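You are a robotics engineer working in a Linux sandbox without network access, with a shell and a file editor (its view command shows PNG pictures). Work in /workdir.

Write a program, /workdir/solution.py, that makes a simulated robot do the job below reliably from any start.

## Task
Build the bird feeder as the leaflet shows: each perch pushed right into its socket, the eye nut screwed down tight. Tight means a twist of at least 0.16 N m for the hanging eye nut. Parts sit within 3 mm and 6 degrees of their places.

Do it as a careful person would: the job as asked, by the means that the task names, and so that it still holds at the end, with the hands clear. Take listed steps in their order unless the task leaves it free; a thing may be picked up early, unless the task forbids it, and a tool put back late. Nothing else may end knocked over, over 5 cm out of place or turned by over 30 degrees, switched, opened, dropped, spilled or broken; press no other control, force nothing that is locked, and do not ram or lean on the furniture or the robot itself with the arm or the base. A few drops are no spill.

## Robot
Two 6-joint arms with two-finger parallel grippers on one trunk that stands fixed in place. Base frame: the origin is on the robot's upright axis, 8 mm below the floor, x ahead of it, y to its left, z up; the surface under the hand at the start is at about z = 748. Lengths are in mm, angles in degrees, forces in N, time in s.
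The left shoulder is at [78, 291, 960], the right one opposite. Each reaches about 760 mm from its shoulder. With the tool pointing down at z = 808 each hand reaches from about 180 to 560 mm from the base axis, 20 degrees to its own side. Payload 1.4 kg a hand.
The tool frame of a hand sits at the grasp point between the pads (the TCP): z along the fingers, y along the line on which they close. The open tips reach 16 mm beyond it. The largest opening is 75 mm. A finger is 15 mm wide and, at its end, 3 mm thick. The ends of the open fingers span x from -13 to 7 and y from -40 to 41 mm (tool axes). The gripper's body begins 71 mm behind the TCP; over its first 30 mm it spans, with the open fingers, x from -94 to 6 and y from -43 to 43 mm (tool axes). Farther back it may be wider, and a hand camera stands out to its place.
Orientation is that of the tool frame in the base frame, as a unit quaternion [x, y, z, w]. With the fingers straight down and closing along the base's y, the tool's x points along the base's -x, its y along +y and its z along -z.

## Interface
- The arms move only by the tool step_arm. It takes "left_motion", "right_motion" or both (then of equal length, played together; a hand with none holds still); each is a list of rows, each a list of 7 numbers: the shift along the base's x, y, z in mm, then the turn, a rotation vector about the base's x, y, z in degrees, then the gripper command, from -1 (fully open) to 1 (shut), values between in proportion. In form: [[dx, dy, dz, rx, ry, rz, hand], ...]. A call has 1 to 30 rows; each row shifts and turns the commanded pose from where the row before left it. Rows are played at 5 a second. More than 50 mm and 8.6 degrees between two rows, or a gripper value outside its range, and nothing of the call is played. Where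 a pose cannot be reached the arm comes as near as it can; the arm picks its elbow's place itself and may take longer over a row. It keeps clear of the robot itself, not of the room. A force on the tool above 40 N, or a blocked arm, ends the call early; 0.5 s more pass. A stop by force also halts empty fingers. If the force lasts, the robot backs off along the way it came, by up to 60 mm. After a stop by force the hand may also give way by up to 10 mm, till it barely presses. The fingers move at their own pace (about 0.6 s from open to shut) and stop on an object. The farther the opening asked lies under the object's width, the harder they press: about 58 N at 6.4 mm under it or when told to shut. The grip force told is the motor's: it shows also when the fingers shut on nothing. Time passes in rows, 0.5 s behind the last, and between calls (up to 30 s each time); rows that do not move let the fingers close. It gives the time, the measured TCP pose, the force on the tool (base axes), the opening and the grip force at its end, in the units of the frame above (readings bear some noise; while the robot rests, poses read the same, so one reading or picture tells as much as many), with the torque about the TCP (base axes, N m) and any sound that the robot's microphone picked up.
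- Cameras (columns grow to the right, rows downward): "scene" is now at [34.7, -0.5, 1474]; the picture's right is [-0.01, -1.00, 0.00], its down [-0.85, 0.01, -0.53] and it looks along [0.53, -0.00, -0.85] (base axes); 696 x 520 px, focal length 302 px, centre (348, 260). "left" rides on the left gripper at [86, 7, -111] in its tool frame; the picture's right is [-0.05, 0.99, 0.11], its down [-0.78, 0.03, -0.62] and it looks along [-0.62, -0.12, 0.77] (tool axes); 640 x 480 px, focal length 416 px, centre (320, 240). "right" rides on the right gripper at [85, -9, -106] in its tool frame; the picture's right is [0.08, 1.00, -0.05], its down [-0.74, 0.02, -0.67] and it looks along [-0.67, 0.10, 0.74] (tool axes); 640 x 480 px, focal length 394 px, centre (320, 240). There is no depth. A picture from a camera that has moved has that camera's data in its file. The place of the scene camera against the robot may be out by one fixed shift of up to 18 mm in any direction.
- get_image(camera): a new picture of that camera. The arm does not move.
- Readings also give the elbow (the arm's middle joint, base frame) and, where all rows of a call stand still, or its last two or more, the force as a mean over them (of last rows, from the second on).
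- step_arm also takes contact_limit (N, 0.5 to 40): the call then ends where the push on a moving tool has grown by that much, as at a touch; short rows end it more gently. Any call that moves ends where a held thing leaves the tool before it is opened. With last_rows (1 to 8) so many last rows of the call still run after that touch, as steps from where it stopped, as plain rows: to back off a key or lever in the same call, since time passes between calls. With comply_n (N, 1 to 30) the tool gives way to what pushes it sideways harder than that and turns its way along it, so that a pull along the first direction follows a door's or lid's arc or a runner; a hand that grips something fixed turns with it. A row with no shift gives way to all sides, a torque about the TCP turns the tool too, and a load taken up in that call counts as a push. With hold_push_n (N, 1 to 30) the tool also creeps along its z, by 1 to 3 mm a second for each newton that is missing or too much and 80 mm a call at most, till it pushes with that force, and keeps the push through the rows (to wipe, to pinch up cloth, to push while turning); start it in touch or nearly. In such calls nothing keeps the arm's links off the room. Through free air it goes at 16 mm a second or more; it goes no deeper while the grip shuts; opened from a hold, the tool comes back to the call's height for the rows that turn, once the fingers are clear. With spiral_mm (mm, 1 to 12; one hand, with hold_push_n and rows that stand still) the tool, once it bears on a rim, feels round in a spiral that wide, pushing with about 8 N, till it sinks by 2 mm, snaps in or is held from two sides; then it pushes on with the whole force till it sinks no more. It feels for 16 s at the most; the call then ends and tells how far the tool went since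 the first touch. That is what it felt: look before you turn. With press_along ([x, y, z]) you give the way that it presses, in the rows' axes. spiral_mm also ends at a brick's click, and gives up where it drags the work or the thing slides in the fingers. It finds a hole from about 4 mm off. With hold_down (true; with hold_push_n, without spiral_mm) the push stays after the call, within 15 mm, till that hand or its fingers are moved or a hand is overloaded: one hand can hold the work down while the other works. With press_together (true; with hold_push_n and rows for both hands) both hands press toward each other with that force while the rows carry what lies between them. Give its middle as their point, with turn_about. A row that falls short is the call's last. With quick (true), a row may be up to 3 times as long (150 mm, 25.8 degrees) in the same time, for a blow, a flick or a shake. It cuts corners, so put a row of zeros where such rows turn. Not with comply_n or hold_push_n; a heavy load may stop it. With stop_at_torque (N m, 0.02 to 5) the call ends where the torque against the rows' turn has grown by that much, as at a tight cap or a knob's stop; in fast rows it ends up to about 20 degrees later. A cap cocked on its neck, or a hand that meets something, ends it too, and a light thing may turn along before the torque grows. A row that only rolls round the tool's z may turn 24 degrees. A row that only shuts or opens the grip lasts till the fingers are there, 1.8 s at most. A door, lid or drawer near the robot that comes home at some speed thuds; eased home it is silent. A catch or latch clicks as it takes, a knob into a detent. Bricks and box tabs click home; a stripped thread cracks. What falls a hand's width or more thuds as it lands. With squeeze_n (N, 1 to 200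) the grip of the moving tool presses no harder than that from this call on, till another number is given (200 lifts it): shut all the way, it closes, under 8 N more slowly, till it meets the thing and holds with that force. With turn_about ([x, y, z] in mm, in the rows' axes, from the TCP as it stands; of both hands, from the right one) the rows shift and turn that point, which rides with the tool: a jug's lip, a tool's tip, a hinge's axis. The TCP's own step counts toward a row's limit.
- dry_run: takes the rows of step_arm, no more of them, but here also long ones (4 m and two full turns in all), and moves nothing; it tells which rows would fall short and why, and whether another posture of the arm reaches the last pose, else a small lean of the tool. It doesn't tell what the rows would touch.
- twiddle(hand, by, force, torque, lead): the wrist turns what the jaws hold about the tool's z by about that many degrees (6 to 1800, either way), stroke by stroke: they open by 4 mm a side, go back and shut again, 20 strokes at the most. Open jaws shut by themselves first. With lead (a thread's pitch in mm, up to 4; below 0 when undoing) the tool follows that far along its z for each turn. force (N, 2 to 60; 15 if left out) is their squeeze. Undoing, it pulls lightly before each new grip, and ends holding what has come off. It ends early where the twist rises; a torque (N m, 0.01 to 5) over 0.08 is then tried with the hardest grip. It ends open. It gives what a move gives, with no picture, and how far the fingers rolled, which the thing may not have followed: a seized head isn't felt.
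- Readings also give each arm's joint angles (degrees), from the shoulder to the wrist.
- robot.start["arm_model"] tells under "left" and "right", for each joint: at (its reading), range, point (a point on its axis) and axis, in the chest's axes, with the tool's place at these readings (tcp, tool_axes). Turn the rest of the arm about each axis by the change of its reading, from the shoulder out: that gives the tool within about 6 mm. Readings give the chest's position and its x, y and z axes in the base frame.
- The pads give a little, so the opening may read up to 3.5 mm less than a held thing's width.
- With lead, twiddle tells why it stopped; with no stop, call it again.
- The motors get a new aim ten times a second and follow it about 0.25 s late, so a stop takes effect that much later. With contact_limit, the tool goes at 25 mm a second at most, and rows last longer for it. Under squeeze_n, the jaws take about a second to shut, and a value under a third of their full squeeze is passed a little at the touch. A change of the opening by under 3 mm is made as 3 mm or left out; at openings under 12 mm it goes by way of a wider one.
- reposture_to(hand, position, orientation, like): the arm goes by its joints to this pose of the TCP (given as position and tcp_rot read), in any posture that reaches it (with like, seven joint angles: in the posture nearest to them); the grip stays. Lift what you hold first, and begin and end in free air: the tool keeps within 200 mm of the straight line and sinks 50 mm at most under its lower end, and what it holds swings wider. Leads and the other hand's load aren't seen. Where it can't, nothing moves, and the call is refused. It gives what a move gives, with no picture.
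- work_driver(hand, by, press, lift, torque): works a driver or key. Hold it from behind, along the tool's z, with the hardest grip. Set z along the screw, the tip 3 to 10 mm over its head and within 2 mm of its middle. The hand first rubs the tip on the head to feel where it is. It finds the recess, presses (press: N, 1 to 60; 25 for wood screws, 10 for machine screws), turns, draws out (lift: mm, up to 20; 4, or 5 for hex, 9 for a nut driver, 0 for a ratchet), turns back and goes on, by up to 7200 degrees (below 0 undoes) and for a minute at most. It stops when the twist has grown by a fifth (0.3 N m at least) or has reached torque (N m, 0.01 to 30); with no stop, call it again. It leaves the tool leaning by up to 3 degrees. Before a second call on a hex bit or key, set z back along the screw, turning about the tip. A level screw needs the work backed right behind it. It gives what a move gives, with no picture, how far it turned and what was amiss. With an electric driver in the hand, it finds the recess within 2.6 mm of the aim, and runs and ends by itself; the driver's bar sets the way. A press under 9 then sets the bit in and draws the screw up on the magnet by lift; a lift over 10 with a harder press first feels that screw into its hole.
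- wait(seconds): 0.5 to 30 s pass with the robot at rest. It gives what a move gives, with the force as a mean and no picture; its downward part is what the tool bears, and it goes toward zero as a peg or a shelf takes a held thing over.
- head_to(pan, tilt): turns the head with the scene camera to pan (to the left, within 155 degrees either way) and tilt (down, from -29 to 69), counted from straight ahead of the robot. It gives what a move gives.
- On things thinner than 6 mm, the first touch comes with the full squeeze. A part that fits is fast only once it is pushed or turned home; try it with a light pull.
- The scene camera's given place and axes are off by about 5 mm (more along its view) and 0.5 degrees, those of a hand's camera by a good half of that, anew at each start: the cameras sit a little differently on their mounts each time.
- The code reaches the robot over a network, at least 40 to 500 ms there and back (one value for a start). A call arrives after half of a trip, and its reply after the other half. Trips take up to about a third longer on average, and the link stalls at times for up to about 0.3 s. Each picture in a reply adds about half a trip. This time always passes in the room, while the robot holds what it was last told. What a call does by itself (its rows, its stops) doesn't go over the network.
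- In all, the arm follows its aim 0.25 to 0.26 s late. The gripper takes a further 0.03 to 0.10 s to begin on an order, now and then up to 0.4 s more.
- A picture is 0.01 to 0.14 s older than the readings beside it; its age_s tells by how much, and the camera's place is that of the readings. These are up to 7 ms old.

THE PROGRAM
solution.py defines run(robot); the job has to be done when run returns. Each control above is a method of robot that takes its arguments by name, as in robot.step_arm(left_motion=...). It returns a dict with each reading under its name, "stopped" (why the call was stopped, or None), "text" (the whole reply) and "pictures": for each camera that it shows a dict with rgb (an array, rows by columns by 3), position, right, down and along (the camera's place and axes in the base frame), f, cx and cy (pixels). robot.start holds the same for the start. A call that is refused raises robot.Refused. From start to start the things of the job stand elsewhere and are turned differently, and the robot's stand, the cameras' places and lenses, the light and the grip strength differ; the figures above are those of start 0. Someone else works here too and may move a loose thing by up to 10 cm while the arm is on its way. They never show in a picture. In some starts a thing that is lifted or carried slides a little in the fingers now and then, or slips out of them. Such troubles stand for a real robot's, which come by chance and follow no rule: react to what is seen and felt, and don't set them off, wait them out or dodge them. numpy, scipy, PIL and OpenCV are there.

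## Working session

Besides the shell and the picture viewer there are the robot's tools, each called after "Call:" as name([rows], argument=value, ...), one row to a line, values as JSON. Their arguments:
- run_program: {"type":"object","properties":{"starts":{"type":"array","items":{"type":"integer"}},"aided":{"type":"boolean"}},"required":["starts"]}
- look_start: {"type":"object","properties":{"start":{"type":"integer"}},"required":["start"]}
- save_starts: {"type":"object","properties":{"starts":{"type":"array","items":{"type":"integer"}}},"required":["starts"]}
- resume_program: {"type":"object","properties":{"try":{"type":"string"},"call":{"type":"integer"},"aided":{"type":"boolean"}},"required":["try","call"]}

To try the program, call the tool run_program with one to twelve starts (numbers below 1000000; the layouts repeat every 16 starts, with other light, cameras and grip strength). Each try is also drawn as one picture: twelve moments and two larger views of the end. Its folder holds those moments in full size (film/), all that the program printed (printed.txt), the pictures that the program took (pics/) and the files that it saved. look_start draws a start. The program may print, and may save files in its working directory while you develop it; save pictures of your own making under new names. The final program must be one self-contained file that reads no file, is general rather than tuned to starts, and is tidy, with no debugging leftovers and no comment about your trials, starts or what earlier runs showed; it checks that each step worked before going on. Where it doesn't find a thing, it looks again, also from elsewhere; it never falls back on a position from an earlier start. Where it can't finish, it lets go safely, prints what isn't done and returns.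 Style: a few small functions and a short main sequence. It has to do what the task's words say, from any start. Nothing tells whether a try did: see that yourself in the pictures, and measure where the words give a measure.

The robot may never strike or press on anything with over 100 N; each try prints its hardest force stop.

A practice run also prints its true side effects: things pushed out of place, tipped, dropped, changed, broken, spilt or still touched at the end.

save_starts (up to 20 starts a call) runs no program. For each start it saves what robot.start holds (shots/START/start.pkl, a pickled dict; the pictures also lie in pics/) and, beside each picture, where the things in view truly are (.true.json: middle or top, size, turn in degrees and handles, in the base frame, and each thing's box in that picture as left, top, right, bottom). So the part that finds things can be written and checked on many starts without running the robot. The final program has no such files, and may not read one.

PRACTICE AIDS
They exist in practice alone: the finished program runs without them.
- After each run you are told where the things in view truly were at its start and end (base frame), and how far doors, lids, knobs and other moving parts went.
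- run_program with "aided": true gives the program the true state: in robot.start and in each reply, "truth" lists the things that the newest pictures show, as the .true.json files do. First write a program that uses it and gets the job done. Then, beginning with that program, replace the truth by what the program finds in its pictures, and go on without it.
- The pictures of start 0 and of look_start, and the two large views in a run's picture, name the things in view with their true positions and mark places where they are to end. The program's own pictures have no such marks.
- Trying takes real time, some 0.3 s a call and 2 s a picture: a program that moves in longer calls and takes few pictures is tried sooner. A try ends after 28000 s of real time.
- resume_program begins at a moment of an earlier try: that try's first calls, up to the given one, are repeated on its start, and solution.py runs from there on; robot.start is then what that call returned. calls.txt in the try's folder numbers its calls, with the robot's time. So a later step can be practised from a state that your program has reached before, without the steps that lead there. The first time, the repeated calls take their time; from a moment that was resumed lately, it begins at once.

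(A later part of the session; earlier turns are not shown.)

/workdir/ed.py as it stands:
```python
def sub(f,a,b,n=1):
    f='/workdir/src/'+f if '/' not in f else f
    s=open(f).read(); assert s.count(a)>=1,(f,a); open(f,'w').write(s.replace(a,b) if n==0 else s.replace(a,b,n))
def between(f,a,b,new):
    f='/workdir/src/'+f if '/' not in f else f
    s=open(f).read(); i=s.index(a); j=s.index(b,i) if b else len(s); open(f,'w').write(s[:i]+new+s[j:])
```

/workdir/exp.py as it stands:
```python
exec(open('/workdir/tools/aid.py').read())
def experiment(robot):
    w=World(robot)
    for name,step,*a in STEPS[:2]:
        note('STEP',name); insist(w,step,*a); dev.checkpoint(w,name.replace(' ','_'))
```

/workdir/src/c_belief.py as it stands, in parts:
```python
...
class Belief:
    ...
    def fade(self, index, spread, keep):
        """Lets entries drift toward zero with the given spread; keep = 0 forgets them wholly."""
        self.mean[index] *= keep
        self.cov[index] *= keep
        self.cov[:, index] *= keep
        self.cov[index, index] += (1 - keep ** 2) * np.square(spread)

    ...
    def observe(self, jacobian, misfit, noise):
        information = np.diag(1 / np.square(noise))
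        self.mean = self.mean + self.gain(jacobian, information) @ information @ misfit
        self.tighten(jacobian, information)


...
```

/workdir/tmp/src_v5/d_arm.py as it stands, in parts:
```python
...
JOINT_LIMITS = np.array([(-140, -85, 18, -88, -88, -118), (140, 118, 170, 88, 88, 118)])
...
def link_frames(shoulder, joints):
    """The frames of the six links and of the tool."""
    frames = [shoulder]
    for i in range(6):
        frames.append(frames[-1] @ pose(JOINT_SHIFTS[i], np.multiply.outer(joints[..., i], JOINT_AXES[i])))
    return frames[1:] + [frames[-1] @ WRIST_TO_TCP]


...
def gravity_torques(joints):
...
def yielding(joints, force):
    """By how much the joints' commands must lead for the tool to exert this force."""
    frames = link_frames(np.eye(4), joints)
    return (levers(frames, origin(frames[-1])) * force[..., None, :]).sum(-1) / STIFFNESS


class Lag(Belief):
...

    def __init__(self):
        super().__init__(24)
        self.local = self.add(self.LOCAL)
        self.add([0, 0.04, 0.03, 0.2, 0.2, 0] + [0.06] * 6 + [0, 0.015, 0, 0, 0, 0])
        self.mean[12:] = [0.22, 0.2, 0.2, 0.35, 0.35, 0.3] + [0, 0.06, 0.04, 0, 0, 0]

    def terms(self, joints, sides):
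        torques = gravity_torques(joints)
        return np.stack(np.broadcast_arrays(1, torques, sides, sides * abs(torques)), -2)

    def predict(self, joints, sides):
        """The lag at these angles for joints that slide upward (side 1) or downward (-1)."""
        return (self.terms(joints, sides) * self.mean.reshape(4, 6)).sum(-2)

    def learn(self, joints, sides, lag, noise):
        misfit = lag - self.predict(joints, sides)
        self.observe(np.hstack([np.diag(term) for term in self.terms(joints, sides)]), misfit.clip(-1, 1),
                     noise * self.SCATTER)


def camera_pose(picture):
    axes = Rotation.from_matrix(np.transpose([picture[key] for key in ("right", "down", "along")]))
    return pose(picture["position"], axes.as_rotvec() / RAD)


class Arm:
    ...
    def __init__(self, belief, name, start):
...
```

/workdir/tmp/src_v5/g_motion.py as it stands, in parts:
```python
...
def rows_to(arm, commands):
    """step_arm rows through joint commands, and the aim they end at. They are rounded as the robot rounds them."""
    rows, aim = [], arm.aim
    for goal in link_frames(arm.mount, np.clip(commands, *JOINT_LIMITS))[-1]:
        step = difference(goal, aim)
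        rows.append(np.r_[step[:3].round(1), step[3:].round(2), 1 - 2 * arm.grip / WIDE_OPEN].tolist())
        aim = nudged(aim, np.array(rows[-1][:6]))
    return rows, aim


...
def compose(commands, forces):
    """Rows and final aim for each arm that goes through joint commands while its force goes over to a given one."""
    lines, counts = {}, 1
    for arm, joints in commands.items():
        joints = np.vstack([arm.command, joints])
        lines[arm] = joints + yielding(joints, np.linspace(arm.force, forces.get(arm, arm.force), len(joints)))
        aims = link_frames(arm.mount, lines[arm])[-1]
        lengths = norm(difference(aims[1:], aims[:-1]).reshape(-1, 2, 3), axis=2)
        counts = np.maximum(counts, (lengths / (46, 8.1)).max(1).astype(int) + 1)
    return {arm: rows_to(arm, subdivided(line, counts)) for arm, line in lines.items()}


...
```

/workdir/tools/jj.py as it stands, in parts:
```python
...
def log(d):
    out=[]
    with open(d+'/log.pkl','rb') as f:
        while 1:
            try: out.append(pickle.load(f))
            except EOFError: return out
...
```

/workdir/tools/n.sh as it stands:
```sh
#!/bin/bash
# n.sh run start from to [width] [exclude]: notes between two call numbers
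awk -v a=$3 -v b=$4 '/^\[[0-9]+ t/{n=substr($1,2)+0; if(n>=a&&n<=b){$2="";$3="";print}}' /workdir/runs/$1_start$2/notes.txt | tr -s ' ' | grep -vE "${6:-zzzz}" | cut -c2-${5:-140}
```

```bash
cd /workdir && cat tools/mock.py; tail -30 runs/032_start0/notes.txt | cut -c1-250
```

```text
"""kinematic stand-in for the robot; python tools/mock.py [start] runs exp.py against it"""
import sys,pickle,os,numpy as np; sys.path.insert(0,'/workdir/tools')
import dev
from scipy.spatial.transform import Rotation
class Mock:
    class Refused(Exception): pass
    def __init__(s,S,start): s.S=S; s.start=pickle.load(open(f'/workdir/shots/{start}/start.pkl','rb')); s.w=None; s.t=0; s.q={}; s.th=dev.things(start); s.tq=0
    def reply(s):
        r=dict(s.start,t=s.t,stopped=None,text='t',pictures={},truth=s.th)
        for a in s.w.arms:
            T=s.S.link_frames(a.mount,s.q.get(a.name,a.joints))[-1]; r[a.name+'_position']=T[:3,3].tolist(); r[a.name+'_tcp_rot']=Rotation.from_matrix(T[:3,:3]).as_quat().tolist(); r[a.name+'_grip_width']=a.grip if a.grip>0 else s.width(a)
        if any(a.force[2]<-14 for a in s.w.arms): s.tq+=1
        r['left_torque']=r['right_torque']=[0,0,.1+.04*max(0,s.tq-30)]
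        return r
    def width(s,a):
        p=a.load or getattr(a,'target',None)
        return dict(base=6,perch=7,nut=19,cone=14,ring=57,tube=57,lid=17,roof=22)[p.kind]*s.w.scale if len(s.w.stack)<9 else 6
    def step_arm(s,**k):
        S=s.S
        for a in s.w.arms:
            rows=k.get(a.name+'_motion')
            if not rows: continue
            rows=np.array(rows); assert len(rows)<=30 and np.linalg.norm(rows[:,:3],axis=1).max()<50 and np.linalg.norm(rows[:,3:6],axis=1).max()<8.6
            T=s.aims.setdefault(a.name,a.reading(s.start)); q=s.q.get(a.name,a.joints)
            for row in rows:
                T=S.nudged(T,row[:6]); c=S.joint_angles(a.mount,T)[0]
                q=np.clip(q,c-a.lag.predict(q,np.ones(6)),c-a.lag.predict(q,-np.ones(6)))
            if len(rows)>3 and (rows[-2,:6]@rows[-1,:6]<0) and (rows[-2,:6]@rows[-3,:6]<0): q=c-a.lag.predict(q,0)
            s.aims[a.name]=T; s.q[a.name]=q
        s.t+=len(k.get('left_motion') or k['right_motion'])*.2+.7; return s.reply()
    aims=None
    def dry_run(s,**k): return dict(text="ok")
    def wait(s,**k): return s.reply()
    def head_to(s,**k): return s.reply()
    def get_image(s,camera):
        p=dict(s.start['pictures'][camera]); s.t+=.3
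        for a in s.w.arms:
            if a.name==camera:
                T=s.S.link_frames(a.mount,a.joints)[-1]@a.camera_mount; p.update(position=T[:3,3],right=T[:3,0],down=T[:3,1],along=T[:3,2])
        return dict(s.reply(),pictures={camera:p})
def setup(start,quiet=False):
    S=dev.load(); m=Mock(S,start); m.aims={}; S.dev=dev
    call=S.World.call; view=S.World.view
    def c(w,*a,**k): m.w=w; return call(w,*a,**k)
    def v(w,*a,**k): m.w=w; return view(w,*a,**k)
    S.yielding=lambda q,f:0*q; S.enter=lambda w,a,place,lead,way,tol:S.settle(w,a,S.carrying(a,S.slide(way,5)@place()))
    clasp=S.clasp
    def cl(w,a,p,*x): a.target=p; return clasp(w,a,p,*x)
    S.clasp=cl
    init=S.World.__init__
    def i(w,r):
        init(w,r); b=[t for t in m.th if t['name']=='feeder base'][0]; w.belief.mean[w.growth]=b['size'][2]/247-1; w.belief.mean[w.table.index[2]]=b['foot_top_z'][0]-745
    S.World.__init__=i; S.View.__init__=lambda v,w,p,c:setattr(v,'world',w)
    S.World.call,S.World.view=c,v; S.fit=lambda *a,**k:True
    os.makedirs(f'/workdir/tmp/mock/{start}',exist_ok=True); os.chdir(f'/workdir/tmp/mock/{start}')
    for f in ('notes.txt','log.pkl'):
        if os.path.exists(f): os.remove(f)
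    return S,m
if __name__=='__main__':
    S,m=setup(int(sys.argv[1]) if len(sys.argv)>1 else 3)
    dev.checkpoint=lambda *a,**k:None
    exec(compile(open('/workdir/exp.py').read(),'/workdir/exp.py','exec'),S.__dict__)
    try: S.experiment(dev.rig(S,m,False))
    finally: print(''.join(l[:170].rstrip()+'\n' for l in open('notes.txt').readlines() if 'look' not in l)[-int(os.environ.get('N',1500)):])
    recover(world)
    ~~~~~~~^^^^^^^
  File "/workdir/src/z_main.py", line 24, in recover
    put_aside(world, arm)
    ~~~~~~~~~^^^^^^^^^^^^
  File "/workdir/src/z_main.py", line 9, in put_aside
    set_down(world, arm, max(free_places(world, part, 150), key=lambda place: best_grip(world, part, raised(place, 4), grips)[0]))
    ~~~~~~~~^^^^^^^^^^^^^^^^^^^^^^^^^^^^^^^^^^^^^^^^^^^^^^^^^^^^^^^^^^^^^^^^^^^^^^^^^^^^^^^^^^^^^^^^^^^^^^^^^^^^^^^^^^^^^^^^^^^^^^
  File "/workdir/src/h_handling.py", line 193, in set_down
    travel(world, arm, arm.solve(carrying(arm, raised(place, 45)))[0])
    ~~~~~~^^^^^^^^^^^^^^^^^^^^^^^^^^^^^^^^^^^^^^^^^^^^^^^^^^^^^^^^^^^^
  File "/workdir/src/g_motion.py", line 164, in travel
    move_freely(world, arm, *led(arm, [paced(arm, joint_line(*leg), 40, 7.5) for leg in zip(path, path[1:])]), 1)
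    ~~~~~~~~~~~^^^^^^^^^^^^^^^^^^^^^^^^^^^^^^^^^^^^^^^^^^^^^^^^^^^^^^^^^^^^^^^^^^^^^^^^^^^^^^^^^^^^^^^^^^^^^^^^^^
  File "/workdir/src/g_motion.py", line 146, in move_freely
    play(world, {arm: commands})
    ~~~~^^^^^^^^^^^^^^^^^^^^^^^^
  File "/workdir/src/g_motion.py", line 91, in play
    reply = world.call("step_arm", **{key: rows[first:first + 30] for key, rows in motions.items()}, **options)
  File "/workdir/src/f_world.py", line 39, in call
    reply = getattr(self.robot, control)(**arguments)
  File "/workdir/tools/dev.py", line 47, in f
    r=getattr(s.r,name)(**k); s.n+=1
           ~~~~~~~~~~~~^^
Refused: row 26 steps farther than a row can; nothing moved
```

```bash
cd /workdir && tools/n.sh 032 0 440 480 200; cat tools/jj.py; python - <<'E'
import sys; sys.path.insert(0,'/workdir/tools')
from jj import *
L=log('/workdir/runs/032_start0')
np.set_printoptions(precision=2,suppress=True,linewidth=200)
for n,c,k,r in L[-4:]:
    print(n,c,{a:(np.array(b) if 'motion' in a else b) for a,b in k.items()}); print(r['text'][:900])
E
```

```text
441 look437 left base:.83/0 ring:.38/3 tube:.70/5 ring:.81/1 perch:.81/3
441 look438 right base:.84/1 tube:.79/5 ring:.81/4 perch:1.00/2
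441 slid [ 0.44 -0.32 -0.11]
443 pushed [ 3.47 -1.01 0.76]
444 relaxed [ 1.08 -0.99 0.18]
450 look449 right base:.87/3 ring:.87/7 perch:.98/10
450 look450 left base:.82/6 ring:.48/1 tube:.81/11 ring:.71/7 perch:.94/16
450 PERCHED True 0.62 89.9
450 CHECKPOINT fourth_perch call 450
450 STEP lining up the perches
450 TRUE UP -1.18
450 CHECKPOINT lining_up_the_perches call 450
450 STEP upper tube
450 FETCH tube 15.36 left -60.99 46.0
453 look452 left base:.77/2 roof:.93/10 ring:.66/0 ring:.65/6 tube:.78/2 tube:.83/2 nut:.77/2 perch:.88/26 perch:.96/1
453 settle [-0.84 -1.84 -2.15 0.44 0.18 -0.04]
455 look454 left tube:.85/1
455 settle [-0.29 -0.18 -1.38 0.17 0.17 0.04]
456 grip tube 56.3 [-1.09 0.27 -0.74 0.19 0.44 0.01]
458 look458 left tube:.76/0
458 in hand True [ 0.4 0.59 -0.02 -0.21 0.33 0.2 ]
460 stand by 40 240 5 0.8
468 look463 left base:.86/3 tube:.50/2 tube:.52/0 tube:.83/15
468 look464 right base:.96/3 ring:.84/8 tube:.32/6 tube:.33/5 tube:.30/3
468 look466 left base:.63/5 ring:.89/11 tube:.58/2 tube:.86/4 tube:.82/0
468 look467 right base:.70/0 ring:.90/2 tube:.22/5 tube:.18/4 tube:.18/3
468 settle [ -2.52 5.18 -10.38 0.98 1.54 0.3 ]
469 settle [ -4.33 4.19 -10.11 1.41 1.45 0.13]
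470 settle [-5.09 3.91 -9.8 1.44 1.63 0.38]
472 look471 left base:.75/1 ring:.22/1 tube:.57/1 tube:.64/4 tube:.67/7
472 look472 right base:.19/0 ring:.41/16 tube:.16/4 tube:.05/1 tube:.15/1
472 line up [ -6.73 3.22 -17.76]
473 settle [ -8.4 3.88 -13.02 1.31 2.46 0.08]
474 settle [ -7.18 4.21 -12.91 1.23 2.61 0.11]
475 settle [ -7.39 4.38 -12.92 1.23 2.45 -0.04]
477 look476 left base:.82/1 ring:.28/11 tube:.48/5 tube:.45/12 tube:.43/11
477 look477 right base:.49/0 ring:.40/17 tube:.23/5 tube:.63/27 tube:.48/1
477 line up [ -0.61 -0.66 -27.5 ]
478 settle [-10.67 8.5 -28.59 3.15 3.67 0.34]
478 thrust -25.48
479 pressed -25.92
480 pressed -25.68
"""jj.py run start arm from to : per step_arm call: rows, command - joints before, joint change, command - joints after"""
import sys,pickle; sys.path.insert(0,'/workdir/tools'); import dev,numpy as np
S=dev.load()
def log(d):
    out=[]
    with open(d+'/log.pkl','rb') as f:
        while 1:
            try: out.append(pickle.load(f))
            except EOFError: return out
def series(run,start,name):
    st=pickle.load(open(f'/workdir/shots/{start}/start.pkl','rb')); a=S.Arm(S.Belief(),name,st); aim=a.aim; q=a.joints; out=[]
    for n,c,k,r in log(f'/workdir/runs/{run}_start{start}'):
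        if name+'_position' not in r: continue
        rows=k.get(name+'_motion'); q1=S.joint_angles(a.mount,a.reading(r))[0]
        if rows:
            cs=[S.joint_angles(a.mount,aim)[0]]
            for row in rows: aim=S.nudged(aim,np.r_[np.round(row[:3],1),np.round(row[3:6],2)]); cs.append(S.joint_angles(a.mount,aim)[0])
            out.append((n,np.array(cs),q,q1,r))
            if r['stopped'] or 'out of reach' in r['text']: aim=a.reading(r)
        if c=='reposture_to' and k['hand']==name: aim=S.pose(k['position'],S.Rotation.from_quat(k['orientation']).as_rotvec()/S.RAD)
        q=q1
    return out
if __name__=='__main__':
    run,start,name,lo,hi=sys.argv[1:6]; f=lambda v:' '.join(f'{x:5.2f}' for x in v)
    for n,cs,q,q1,r in series(run,start,name):
        if int(lo)<=n<=int(hi): print(n,len(cs)-1,f(cs[-1]-q),'|',f(q1-q),'|',f(cs[-1]-q1))
494 step_arm {'left_motion': array([[  1.1 ,   6.9 ,   7.7 ,   0.93,   0.64,  -3.55,   1.  ],
       [ 11.9 ,   6.1 ,  31.4 ,   0.95,  -1.71,  -7.13,   1.  ],
       [ 13.9 ,   6.7 ,  33.3 ,   1.55,  -2.58,  -6.98,   1.  ],
       [ 11.8 ,   8.5 ,  35.4 ,   2.43,  -2.5 ,  -6.75,   1.  ],
       [  9.4 ,  10.2 ,  37.6 ,   3.28,  -2.39,  -6.37,   1.  ],
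       [  2.6 ,   5.8 ,  17.3 ,   2.02,  -0.71,  -3.02,   1.  ],
       [ -6.3 ,  -3.5 , -18.4 ,  -0.48,   4.15,  -3.11,   1.  ],
       [ -7.1 ,  -4.2 ,  -7.9 ,  -0.61,   4.22,  -5.98,   1.  ],
       [ -6.9 ,  -3.9 ,  -7.4 ,  -0.73,   3.97,  -6.13,   1.  ],
       [ -6.9 ,  -3.5 ,  -6.7 ,  -0.87,   3.7 ,  -6.28,   1.  ],
       [ -6.6 ,  -3.1 ,  -6.2 ,  -1.01,   3.43,  -6.41,   1.  ],
       [ -6.3 ,  -2.8 ,  -5.8 ,  -1.15,   3.15,  -6.53,   1.  ],
       [ -6.  ,  -2.5 ,  -5.3 ,  -1.32,   2.85,  -6.63,   1.  ],
       [ -5.5 ,  -2.2 ,  -5.1 ,  -1.48,   2.55,  -6.72,   1.  ],
       [ -5.1 ,  -2.1 ,  -4.9 ,  -1.65,   2.24,  -6.8 ,   1.  ],
       [ -4.5 ,  -1.9 ,  -4.7 ,  -1.83,   1.92,  -6.84,   1.  ],
       [ -3.9 ,  -1.9 ,  -4.6 ,  -2.02,   1.58,  -6.88,   1.  ],
       [ -3.4 ,  -1.9 ,  -4.6 ,  -2.2 ,   1.25,  -6.89,   1.  ],
       [ -2.9 ,  -2.  ,  -4.5 ,  -2.39,   0.91,  -6.88,   1.  ],
       [ -2.2 ,  -2.2 ,  -4.6 ,  -2.58,   0.55,  -6.85,   1.  ],
       [ -1.8 ,  -2.6 ,  -4.6 ,  -2.78,   0.2 ,  -6.79,   1.  ],
       [ -1.2 ,  -2.9 ,  -4.6 ,  -2.97,  -0.17,  -6.71,   1.  ],
       [ -0.7 ,  -3.3 ,  -4.5 ,  -3.15,  -0.53,  -6.6 ,   1.  ],
       [ -0.2 ,  -3.9 ,  -4.4 ,  -3.34,  -0.9 ,  -6.48,   1.  ],
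       [  0.2 ,  -4.4 ,  -4.3 ,  -3.52,  -1.27,  -6.32,   1.  ],
       [  0.6 ,  -5.  ,  -4.  ,  -3.69,  -1.64,  -6.13,   1.  ],
       [  0.9 ,  -5.6 ,  -3.7 ,  -3.85,  -2.  ,  -5.91,   1.  ],
       [  1.3 ,  -6.2 ,  -3.2 ,  -4.  ,  -2.38,  -5.68,   1.  ],
       [  1.6 ,  -6.7 ,  -2.7 ,  -4.14,  -2.72,  -5.4 ,   1.  ],
       [  1.9 ,  -7.2 ,  -2.  ,  -4.27,  -3.1 ,  -5.12,   1.  ]])}
t: 947.3
left_position: [551.5, 171.3, 802.3]
left_tcp_rot: [0.656, 0.671, -0.296, 0.176]
left_contact_force: [-4.9, 0.3, 2.0]
left_torque: [0.02, -0.03, 0.03]
left_grip_width: 55.4
left_gripper_force: 22.3
left_joint angles: [6.4, 80.0, 0.0, 18.2, 87.9, 50.0, -84.6]
left_elbow: [337.9, 269.1, 1006.0]
right_position: [413.1, -34.0, 950.8]
right_tcp_rot: [-0.32, 0.809, 0.173, 0.462]
right_contact_force: [-1.6, -0.2, -1.0]
right_torque: [-0.01, -0.05, 0.03]
right_grip_width: 75.0
right_gripper_force: 0.0
right_joint angles: [35.2, 2.8, 0.0, 127.2, -9.0, 84.1, -4.7]
right_elbow: [87.1, -281.1, 1224.1]
left joints allow a turn about the tool's z of: [30.0, 0.0]
chest position: [0.1, 0.1, 959.9]
chest axes: [[1.0, 0.0, 0.0], [0.0, 1.0, 0.0], [0.0, 0.0, 1.0]]
head pan, tilt: [0.1, 56.1]
495 step_arm {'left_motion': array([[  3.8 ,  -7.7 ,  -1.4 ,  -4.4 ,  -3.86,  -4.81,   1.  ],
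       [  2.  ,  -4.  ,  -0.4 ,  -2.23,  -2.06,  -2.29,   1.  ],
       [ -1.6 ,  -0.6 , -11.7 ,  -0.26,  -1.01,  -2.39,   1.  ],
       [ -3.8 ,  -0.1 , -22.9 ,  -1.05,  -1.86,  -4.48,   1.  ],
       [ -2.3 ,  -0.2 , -11.3 ,  -0.6 ,  -0.92,  -2.23,   1.  ]])}
t: 948.9
left_position: [551.6, 154.0, 769.7]
left_tcp_rot: [0.747, 0.527, -0.319, 0.249]
left_contact_force: [-2.9, -0.3, 5.2]
left_torque: [0.17, 0.06, 0.02]
left_grip_width: 55.4
left_gripper_force: 22.9
left_joint angles: [6.2, 84.1, 0.0, 19.8, 87.7, 43.3, -108.5]
left_elbow: [341.0, 269.9, 986.9]
right_position: [413.1, -34.1, 950.8]
right_tcp_rot: [-0.32, 0.809, 0.173, 0.462]
right_contact_force: [-0.7, -0.7, -1.0]
right_torque: [0.04, -0.05, 0.02]
right_grip_width: 75.0
right_gripper_force: 0.0
right_joint angles: [35.2, 2.8, 0.0, 127.2, -9.0, 84.1, -4.7]
right_elbow: [87.1, -281.1, 1224.1]
left joints allow a turn about the tool's z of: [0.0, 0.0]
chest position: [0.1, 0.1, 959.9]
chest axes: [[1.0, 0.0, 0.0001], [0.0, 1.0, 0.0], [-0.0001, 0.0, 1.0]]
head pan, tilt: [0.1, 56.1]
496 reposture_to {'hand': 'left', 'position': [551.6, 154.0, 769.7], 'orientation': [0.747, 0.527, -0.319, 0.249], 'like': [6.2, 84.1, 0.0, 19.8, 87.7, 43.3, -108.5]}
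t: 949.8
left_position: [551.2, 153.6, 770.5]
left_tcp_rot: [0.747, 0.526, -0.321, 0.249]
left_contact_force: [-2.1, 0.3, 0.3]
left_torque: [0.0, -0.03, -0.01]
left_grip_width: 55.4
left_gripper_force: 22.4
left_joint angles: [6.2, 84.7, 0.0, 18.5, 88.7, 43.2, -108.6]
left_elbow: [341.0, 269.8, 984.2]
right_position: [413.1, -34.0, 950.8]
right_tcp_rot: [-0.32, 0.809, 0.173, 0.462]
right_contact_force: [-1.6, -0.7, -1.7]
right_torque: [0.04, -0.06, -0.01]
right_grip_width: 75.0
right_gripper_force: 0.0
right_joint angles: [35.2, 2.8, 0.0, 127.2, -9.0, 84.1, -4.7]
right_elbow: [87.1, -281.1, 1224.1]
chest position: [0.1, 0.1, 959.9]
chest axes: [[1.0, 0.0, 0.0], [0.0, 1.0, 0.0], [0.0, 0.0, 1.0]]
head pan, tilt: [0.1, 56.1]
497 step_arm {'left_motion': array([[-0.  , -0.2 ,  0.4 , -0.08,  0.02, -0.02,  1.  ],
       [-0.  , -0.2 ,  0.4 , -0.09,  0.02, -0.02,  1.  ],
       [-0.1 , -0.3 ,  0.4 , -0.08,  0.02, -0.01,  1.  ],
       [ 0.6 , -0.2 ,  0.4 , -0.11, -0.14, -0.02,  1.  ],
       [ 1.2 , -0.4 ,  0.2 , -0.12, -0.31, -0.02,  1.  ]]), 'right_motion': array([[ 0.  , -0.1 ,  0.1 ,  0.01,  0.02, -0.03, -1.  ],
       [ 0.1 , -0.1 ,  0.  ,  0.01,  0.01, -0.02, -1.  ],
       [ 0.1 , -0.2 ,  0.1 ,  0.  ,  0.02, -0.03, -1.  ],
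       [ 0.1 , -0.1 ,  0.  ,  0.01,  0.01, -0.03, -1.  ],
       [ 0.1 , -0.1 ,  0.  ,  0.01,  0.02, -0.02, -1.  ]])}
t: 951.4
left_position: [551.6, 152.4, 769.8]
left_tcp_rot: [0.747, 0.524, -0.321, 0.252]
left_contact_force: [2.6, -0.4, 0.4]
left_torque: [0.14, 0.08, 0.02]
left_grip_width: 55.4
left_gripper_force: 23.0
left_joint angles: [6.2, 84.4, 0.0, 19.3, 88.0, 42.9, -108.8]
left_elbow: [341.0, 269.1, 985.9]
right_position: [413.1, -34.1, 950.8]
right_tcp_rot: [-0.32, 0.809, 0.173, 0.462]
right_contact_force: [-1.1, 0.2, -0.9]
right_torque: [0.05, -0.03, -0.04]
right_grip_width: 75.0
right_gripper_force: 0.0
right_joint angles: [35.2, 2.8, 0.0, 127.2, -9.0, 84.1, -4.7]
right_elbow: [87.1, -281.1, 1224.1]
left joints allow a turn about the tool's z of: [0.0, 0.0]
right joints allow a turn about the tool's z of: [120.0, -110.0]
chest position: [0.1, 0.1, 959.9]
chest axes: [[1.0, 0.0, 0.0], [0.0, 1.0, 0.0], [0.0, 0.0, 1.0]]
head pan, tilt: [0.1, 56.1]
```

View /workdir/start0/pics/000_scene.png

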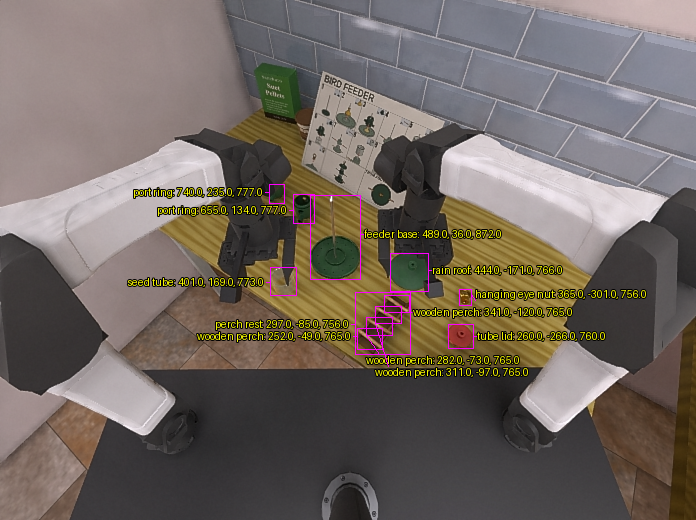

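```bash
cd /workdir && cat tmp/dt.py; cat tmp/dt2.py; cat tmp/dt3.py; cat tmp/exp_survey.py; ls runs/033_start96 | head -30; cat tools/tr.py; cat tools/ov.py; cat tools/plot.py
```

```text
import sys; sys.path.insert(0,'/workdir/tools'); from refit import *
R={}
for d in (sorted(glob.glob('/workdir/runs/033_*'))+sorted(glob.glob('/workdir/runs/032_*')))[int(sys.argv[1])::2]:
    W=worlds(d); P=pictures(d)[:15]; grain=None; G=[]
    for i,(n,name,p) in enumerate(P):
        w=W(P[1][0] if i==0 else n); v=viewof(w,name,p); w.grain=grain if i>2 else None; w.area=S.ConvexHull(S.box((420, 620), (-300, 300))).equations
        for q in w.parts: S.fit(v,q)
        if i>2: w.area=S.ConvexHull(np.array([S.origin(q.pose())[:2] for q in w.parts])).equations
        sc=S.Scan(v); allp=list(w.parts); grain=w.grain; G+=[S.azimuth(grain)]*(i<3)
        if sc.tones is None: continue
        pres={q:sc.presence(q) for q in allp}; at={q:q.pose() for q in allp}; st=w.belief.state(); nom={q:q.nominal for q in allp}
        for q in allp:
            q.nominal=S.pose(S.spin(S.Z,w.rng.uniform(0,360))[:3,0]*(70 if q.kind!='perch' else 18))@q.nominal; x=sc.presence(q); q.nominal=nom[q]
            if x is not None: R.setdefault((q.kind,name=='scene','absent'),[]).append(x)
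        for j,kind in enumerate(dev.ORDER):
            w.parts=[q for q in allp if q.kind in dev.ORDER[:j]]; mine=[q for q in allp if q.kind==kind]
            if len(mine)<S.KIT.count(kind): continue
            C=[]; S.trace_trial=lambda v,p,a,b:C.append((a,b,p.pose())); w.missing=[mine[0]]; S.detect(v,mine[0]); w.belief.restore(st); mine[0].nominal=nom[mine[0]]; C.sort(key=lambda c:-c[0]-c[1])
            cen=lambda T:S.apply(T,S.CLOUDS[kind][S.CLOUDS[kind][:,2]<60].mean(0))
            dist=lambda c,q:S.norm(cen(c[2])-cen(at[q]))
            for q in mine:
                c=[c for c in C if dist(c,q)<14]
                if pres[q] is not None: R.setdefault((kind,name=='scene','true'),[]).append((*(c[0][:2] if c else (0,0)),pres[q],abs(S.wrap(S.azimuth(c[0][2][:3,0])-S.azimuth(at[q][:3,0]),360 if kind=='nut' else 180)) if c else 0,d[-3:],i))
            c=[c for c in C if min(dist(c,q) for q in mine)>25]
            if c: R.setdefault((kind,name=='scene','false'),[]).append((*c[0][:2],0,0,d[-3:],i,min((round(dist(c[0],q)),q.kind) for q in allp)))
    print(d[-3:],np.round(G,1),end='; ')
pickle.dump(R,open(f'/workdir/tmp/dt{sys.argv[1]}.pkl','wb'))
import pickle,numpy as np
np.set_printoptions(precision=2,suppress=True,linewidth=200)
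R={}
for i in (0,1):
    for k,v in pickle.load(open(f'/workdir/tmp/dt{i}.pkl','rb')).items(): R.setdefault(k,[]).extend(v)
for k in sorted(R):
    if k[2]=='true':
        A=np.array([x[:4] for x in R[k]])
        print(k[0],'scene' if k[1] else 'hand',len(A),np.percentile(A[:,0]+A[:,1],(2,10,25,50)),'pres',np.percentile(A[:,2],(0,5)),'abs',np.percentile(R[k[0],k[1],'absent'],(50,90)),*(['yaw',np.percentile(A[:,3],(80,95,100)).round()] if k[0] in('ring','nut','perch') else []))
        print('    false',*[f'{x[0]:.2f}+{x[1]:.2f} {x[4]}:{x[5]} {x[6][1]}{x[6][0]};' for x in sorted(R.get((k[0],k[1],'false'),[]),key=lambda x:-x[0]-x[1])[:4] if x[1]])
import sys; sys.path.insert(0,'/workdir/tools'); from refit import *; from mont import mont
R={}
for i in (0,1):
    for k,v in pickle.load(open(f'/workdir/tmp/dt{i}.pkl','rb')).items(): R.setdefault(k,[]).extend(v)
ims=[]
for kind,scene,cnt in [('cone',1,3),('cone',0,3),('nut',1,2),('nut',0,2),('perch',0,4),('tube',1,1)]:
    seen=set()
    for x in sorted(R[kind,scene,'true'],key=lambda x:x[0]+x[2]*(kind!='perch')):
        if x[4] in seen: continue
        seen.add(x[4])
        if len(seen)>cnt: break
        d=[d for d in glob.glob('/workdir/runs/03[23]_*') if d.endswith(x[4])][0]; P=pictures(d); n,name,p=P[x[5]]; w=worlds(d)(P[max(1,x[5])][0]); v=viewof(w,name,p)
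        for q in w.parts: S.fit(v,q)
        sc=S.Scan(v)
        if sc.tones is None: continue
        q=min((q for q in w.parts if q.kind==kind and sc.presence(q) is not None),key=lambda q:abs(sc.presence(q)-x[2])); c=S.centroid(sc.silhouette(kind,q.pose())); r=50 if scene else 100
        print(kind,x)
        for im in (v.rgb,np.dstack([np.clip(64+sc.likeness(kind)*160,0,255).astype(np.uint8)]*3)): ims.append(cv2.resize(cv2.getRectSubPix(im,(r,r),tuple(c)),(200,200)))
mont(ims,'/workdir/tmp/m.png',6)
exec(open('/workdir/tools/aid.py').read())
def experiment(robot):
    w=World(robot)
    for name,step,*a in STEPS[:2]:
        note('STEP',name); insist(w,step,*a); dev.checkpoint(w,name.replace(' ','_'))
calls.txt
ck_finding_the_parts.pkl
ck_mapping_the_table.pkl
film
film.png
log.pkl
notes.txt
o0004.jpg
o0006.jpg
o0008.jpg
o0014.jpg
o0016.jpg
o0018.jpg
o0020.jpg
o0029.jpg
o0031.jpg
o0033.jpg
pics
printed.txt
solution.py
views.pkl
"""tr.py run_start [from to]: truth changes per call"""
import sys; sys.path.insert(0,'/workdir/tools'); from jj import *
def truth(r):
    th=r.get('truth'); return (th['things'] if isinstance(th,dict) else th) or []
if __name__=='__main__':
    lo,hi=map(int,sys.argv[2:4]); seen=set()
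    for n,c,k,r in log('/workdir/runs/'+sys.argv[1]):
        now={(t['name'].split()[-1],*map(int,t['centre']),int(t['yaw']),int(t['tilt'])) for t in truth(r)}
        if lo<=n<=hi and now-seen: print(n,*sorted(now-seen))
        seen|=now
import sys; sys.path.insert(0,'/workdir/tools'); from mont import mont
from PIL import Image, ImageDraw
import numpy as np,glob,argparse
a=argparse.ArgumentParser(); a.add_argument('run'); a.add_argument('n',nargs='+',type=int); a.add_argument('-k',default='240,260,1040,960'); a.add_argument('-s',type=float,default=.75); a.add_argument('-c',type=int,default=3); a.add_argument('-raw',action='store_true'); a=a.parse_args()
d=glob.glob(f'/workdir/runs/{a.run}*')[0]; ims=[]
for n in a.n:
    f=f'{d}/o{n:04d}.jpg'
    if a.raw or not glob.glob(f):
        from refit import pictures; f=min(pictures(d),key=lambda x:abs(x[0]-n))[2]['file']; im=Image.open(f).convert('RGB'); im=im.resize((im.width*2,im.height*2),Image.BICUBIC)
    else: im=Image.open(f)
    if im.width==1280: im=im.rotate(180)
    im=im.crop(tuple(map(int,a.k.split(',')))); im=im.resize((int(im.width*a.s),int(im.height*a.s)),Image.LANCZOS); ImageDraw.Draw(im).text((4,4),str(n),fill=(255,0,255),font_size=20); ims.append(np.array(im))
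mont(ims,'/workdir/tmp/m.png',a.c)
import numpy as np,cv2
COL=[(0,0,200),(200,0,0),(0,140,0),(0,140,220),(160,0,160),(0,0,0)]
def panel(series,title='',W=600,H=300,dots=True,lines=True):
    im=np.full((H,W,3),255,np.uint8); xs=np.concatenate([s[0] for s in series]); ys=np.concatenate([s[1] for s in series])
    x0,x1,y0,y1=xs.min(),xs.max()+1e-9,ys.min(),ys.max()+1e-9
    f=lambda x,y:np.c_[40+(np.asarray(x)-x0)/(x1-x0)*(W-50),H-20-(np.asarray(y)-y0)/(y1-y0)*(H-40)].round().astype(np.int32)
    def ticks(a,b):
        st=10**np.floor(np.log10((b-a)/3)); st*=[m for m in (1,2,5,10) if (b-a)/st/m<9][0]; return np.arange(np.ceil(a/st)*st,b,st)
    for t in ticks(y0,y1): p=f([x0,x1],[t,t]); cv2.line(im,tuple(p[0]),tuple(p[1]),(220,)*3); cv2.putText(im,f'{t:.3g}' if abs(t)>1e-9 else '0',(0,p[0][1]+4),0,.4,(0,0,0))
    for t in ticks(x0,x1): p=f([t,t],[y0,y1]); cv2.line(im,tuple(p[0]),tuple(p[1]),(220,)*3); cv2.putText(im,f'{t:.4g}' if abs(t)>1e-9 else '0',(p[0][0]-8,H-5),0,.4,(0,0,0))
    for s,c in zip(series,COL*3):
        p=f(*s)
        if lines: cv2.polylines(im,[p],False,c,1,cv2.LINE_AA)
        if dots:
            for q in p: cv2.circle(im,tuple(q),2,c,-1)
    cv2.putText(im,title,(45,14),0,.5,(0,0,0)); return im
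def sheet(ims,cols,path='/workdir/tmp/m.png'):
    while len(ims)%cols: ims.append(ims[0]*0+255)
    cv2.imwrite(path,np.vstack([np.hstack(ims[i:i+cols]) for i in range(0,len(ims),cols)]))
```

```bash
cd /workdir && cp -r src tmp/src_v6 && python - <<'E'
from ed import *
# 1 load weight
between('d_arm.py','    def __init__(self):\n        super().__init__(24)','def camera_pose','''    def __init__(self):
        super().__init__(25)
        self.local = self.add(self.LOCAL)
        self.add([0, 0.04, 0.03, 0.2, 0.2, 0] + [0.06] * 6 + [0, 0.015, 0, 0, 0, 0])
        self.mean[12:24] = [0.22, 0.2, 0.2, 0.35, 0.35, 0.3] + [0, 0.06, 0.04, 0, 0, 0]
        self.weight = self.add([0])

    def carry(self, weight):
        self.fade(self.weight, [0.2 * weight], 0)
        self.mean[self.weight] = weight

    def slopes(self, joints, sides):
        torques = gravity_torques(joints)
        terms = np.broadcast_arrays(1, torques, sides, sides * abs(torques))
        return np.concatenate([term[..., None] * np.eye(6) for term in terms] + [yielding(joints, Z)[..., None]], -1)

    def predict(self, joints, sides):
        """The lag at these angles for joints that slide upward (side 1) or downward (-1)."""
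        return self.slopes(joints, sides) @ self.mean

    def learn(self, joints, sides, lag, noise):
        self.observe(self.slopes(joints, sides), (lag - self.predict(joints, sides)).clip(-1, 1), noise * self.SCATTER)


''')
# 2 row bug
sub('g_motion.py','link_frames(arm.mount, np.clip(commands, *JOINT_LIMITS))[-1]:','link_frames(arm.mount, commands)[-1]:')
sub('g_motion.py','''        lines[arm] = joints + yielding(joints, np.linspace(arm.force, forces.get(arm, arm.force), len(joints)))
''','''        pushes = np.linspace(arm.force, forces.get(arm, arm.force), len(joints))
        lines[arm] = np.clip(joints + yielding(joints, pushes), *JOINT_LIMITS)
''')
E
tools/n.sh 032 3 0 600 130 'look|settle' | head -230
```

```text
0 STEP finding the parts
4 found base [528. 56. 745.]
4 found roof [ 435. -279. 747.67]
4 found ring [538. 329. 747.36]
4 found ring [490. 419. 746.51]
4 found lid [ 607. -241. 746.45]
4 found cone [348. 401. 746.26]
4 found tube [483. 235. 746.07]
4 found tube [445. 526. 746.37]
4 found nut [ 609.04 -103.06 760.84]
4 found perch [ 415. -125. 761.35]
4 found perch [ 452. -127. 761.24]
4 found perch [ 489. -129. 761.2]
4 found perch [ 527. -131. 761.23]
34 CHECKPOINT finding_the_parts call 34
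34 STEP mapping the table
34 ROOM 8.04 1.05 747.73
34 CHECKPOINT mapping_the_table call 34
34 STEP making room round the base
34 LINE 110 [3 3 0 0 0 0 0 3 4 3 5 5 3 1 0 0 0 1]
34 CHECKPOINT making_room_round_the_base call 34
34 STEP cone
34 FETCH cone 7.51 left 78.0 58.0
40 grip cone 14.8 [ 0.94 -0.39 0.25 -0.01 -0.4 0.04]
42 in hand True [0.24 1.29 0.34 0.59 0.11 0.96]
43 stand by 60 240 5 0.77
51 line up [ 0.64 -1.15 -2.69]
54 line up [-1.05 -0.88 -4.72]
55 thrust 3.53
56 pressed 6.21
56 pressed 6.21
57 entered 6.11 [-0.61 1.34 -6.11]
62 seat [ 0.5 -0.32 -0.07 -0.01 -0.18 -0. ]
67 PLACED cone [ 0.09 -0.3 0.04 -0.41 -0.54 0.01]
67 CHECKPOINT cone call 67
67 STEP lower ring
67 FETCH ring 11.38 left 27.64 61.0
73 grip ring 59.5 [-0.22 -0.43 0.06 0.07 -0.1 -0.04]
75 in hand True [-0.26 -0.06 -0.04 -0.59 0.9 -2.99]
77 stand by 40 300 20 0.69
88 line up [ 3.54 -0.46 -0.59]
93 line up [ 2.36 -2.02 -0.87]
98 line up [ 3.76 -1.18 -0.67]
103 line up [ 3.21 -2.14 -0.65]
108 line up [ 2.23 -0.64 -2.29]
109 thrust 2.48
110 pressed 3.51
111 pressed 6.56
112 entered 5.61 [-2.55 1.31 -5.61]
116 seat [-0.01 0.91 -0.13 -0.23 0.36 -0.26]
121 PLACED ring [ 0.35 0.18 0.15 0.25 0.2 -0.46]
121 CHECKPOINT lower_ring call 121
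121 STEP first perch
121 PERCH 0 5.94 left
121 FETCH perch 3.13 left -91.68 32.0
132 grip perch 7.0 [-0.58 1.02 -3.39 0.28 0.12 0.25]
134 in hand True [ 0.22 3.16 0.42 -2.1 1.39 -0.95]
144 grip ring 59.5 [-0.27 -0.17 -0.88 -0.02 0.02 -0.06]
153 line up [ 2.1 -4.16 1.11]
158 line up [ 1.71 -6.14 1.15]
159 thrust 0.9
160 pressed 2.93
161 pressed 8.77
162 entered 8.52 [ 3.6 -7.76 1.25]
167 slid [ 1.25 -0.66 0.89]
169 pushed [ 4.07 -1.37 2.15]
170 relaxed [ 2.26 -1.57 1.34]
176 PERCHED True 0.74 -70.91
176 CHECKPOINT first_perch call 176
176 STEP second perch
176 PERCH 180 5.21 right
176 FETCH perch 3.85 right 89.46 40.0
183 grip perch 7.2 [-0.26 -0.03 -0.46 0.05 -0.02 -0.06]
185 in hand True [ 0.61 -1.84 1.69 -0.01 -0.22 0.5 ]
194 grip ring 59.5 [-0.16 1.1 -0.86 0.2 0.14 -0.14]
202 line up [-1.29 5. -0.3 ]
203 thrust 2.53
204 pressed 8.54
204 pressed 8.54
205 entered 8.54 [-0.76 8.8 -0.99]
210 slid [-5.71 -0.73 -1.11]
212 pushed [-2.17 1.22 -1.47]
213 relaxed [-4.33 -0.52 -1.29]
219 PERCHED True 2.16 -70.18
219 TROUBLE a perch is not home
230 PERCH 180 5.14 right
230 FETCH perch 3.3 right 87.47 40.0
236 grip perch 7.2 [-0.68 -1.32 -1.19 -0.04 0.04 -0.32]
238 in hand True [ 0.76 -1.5 0.59 -0.01 -0.04 0.89]
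248 grip ring 59.8 [-0.14 -0.19 1.31 0.1 -0.01 -0.21]
258 line up [-7.31 1.74 -4.68]
263 line up [-8.7 3.89 -4.65]
268 line up [-6.54 4.88 -5.73]
273 line up [-5.87 4.29 -3.64]
278 line up [-5.98 3.36 -2.59]
283 line up [ 2.16 1.38 -12.66]
284 thrust -0.33
285 pressed 2.72
286 pressed 10.62
287 entered 10.64 [-0.49 11.27 11.07]
297 line up [-6.31 6.04 0.62]
302 line up [-6.27 6.79 0.66]
305 LAG [ 0.25 0.64 -0.34 3.54 -0.53 0.62]
306 TROUBLE the right arm is held back
326 PERCH 180 3.03 right
326 TROUBLE there is no way to shift the perch
337 PERCH 180 3.07 right
337 TROUBLE there is no way to shift the perch
348 PERCH 180 3.09 right
348 TROUBLE there is no way to shift the perch
348 Traceback (most recent call last):
```

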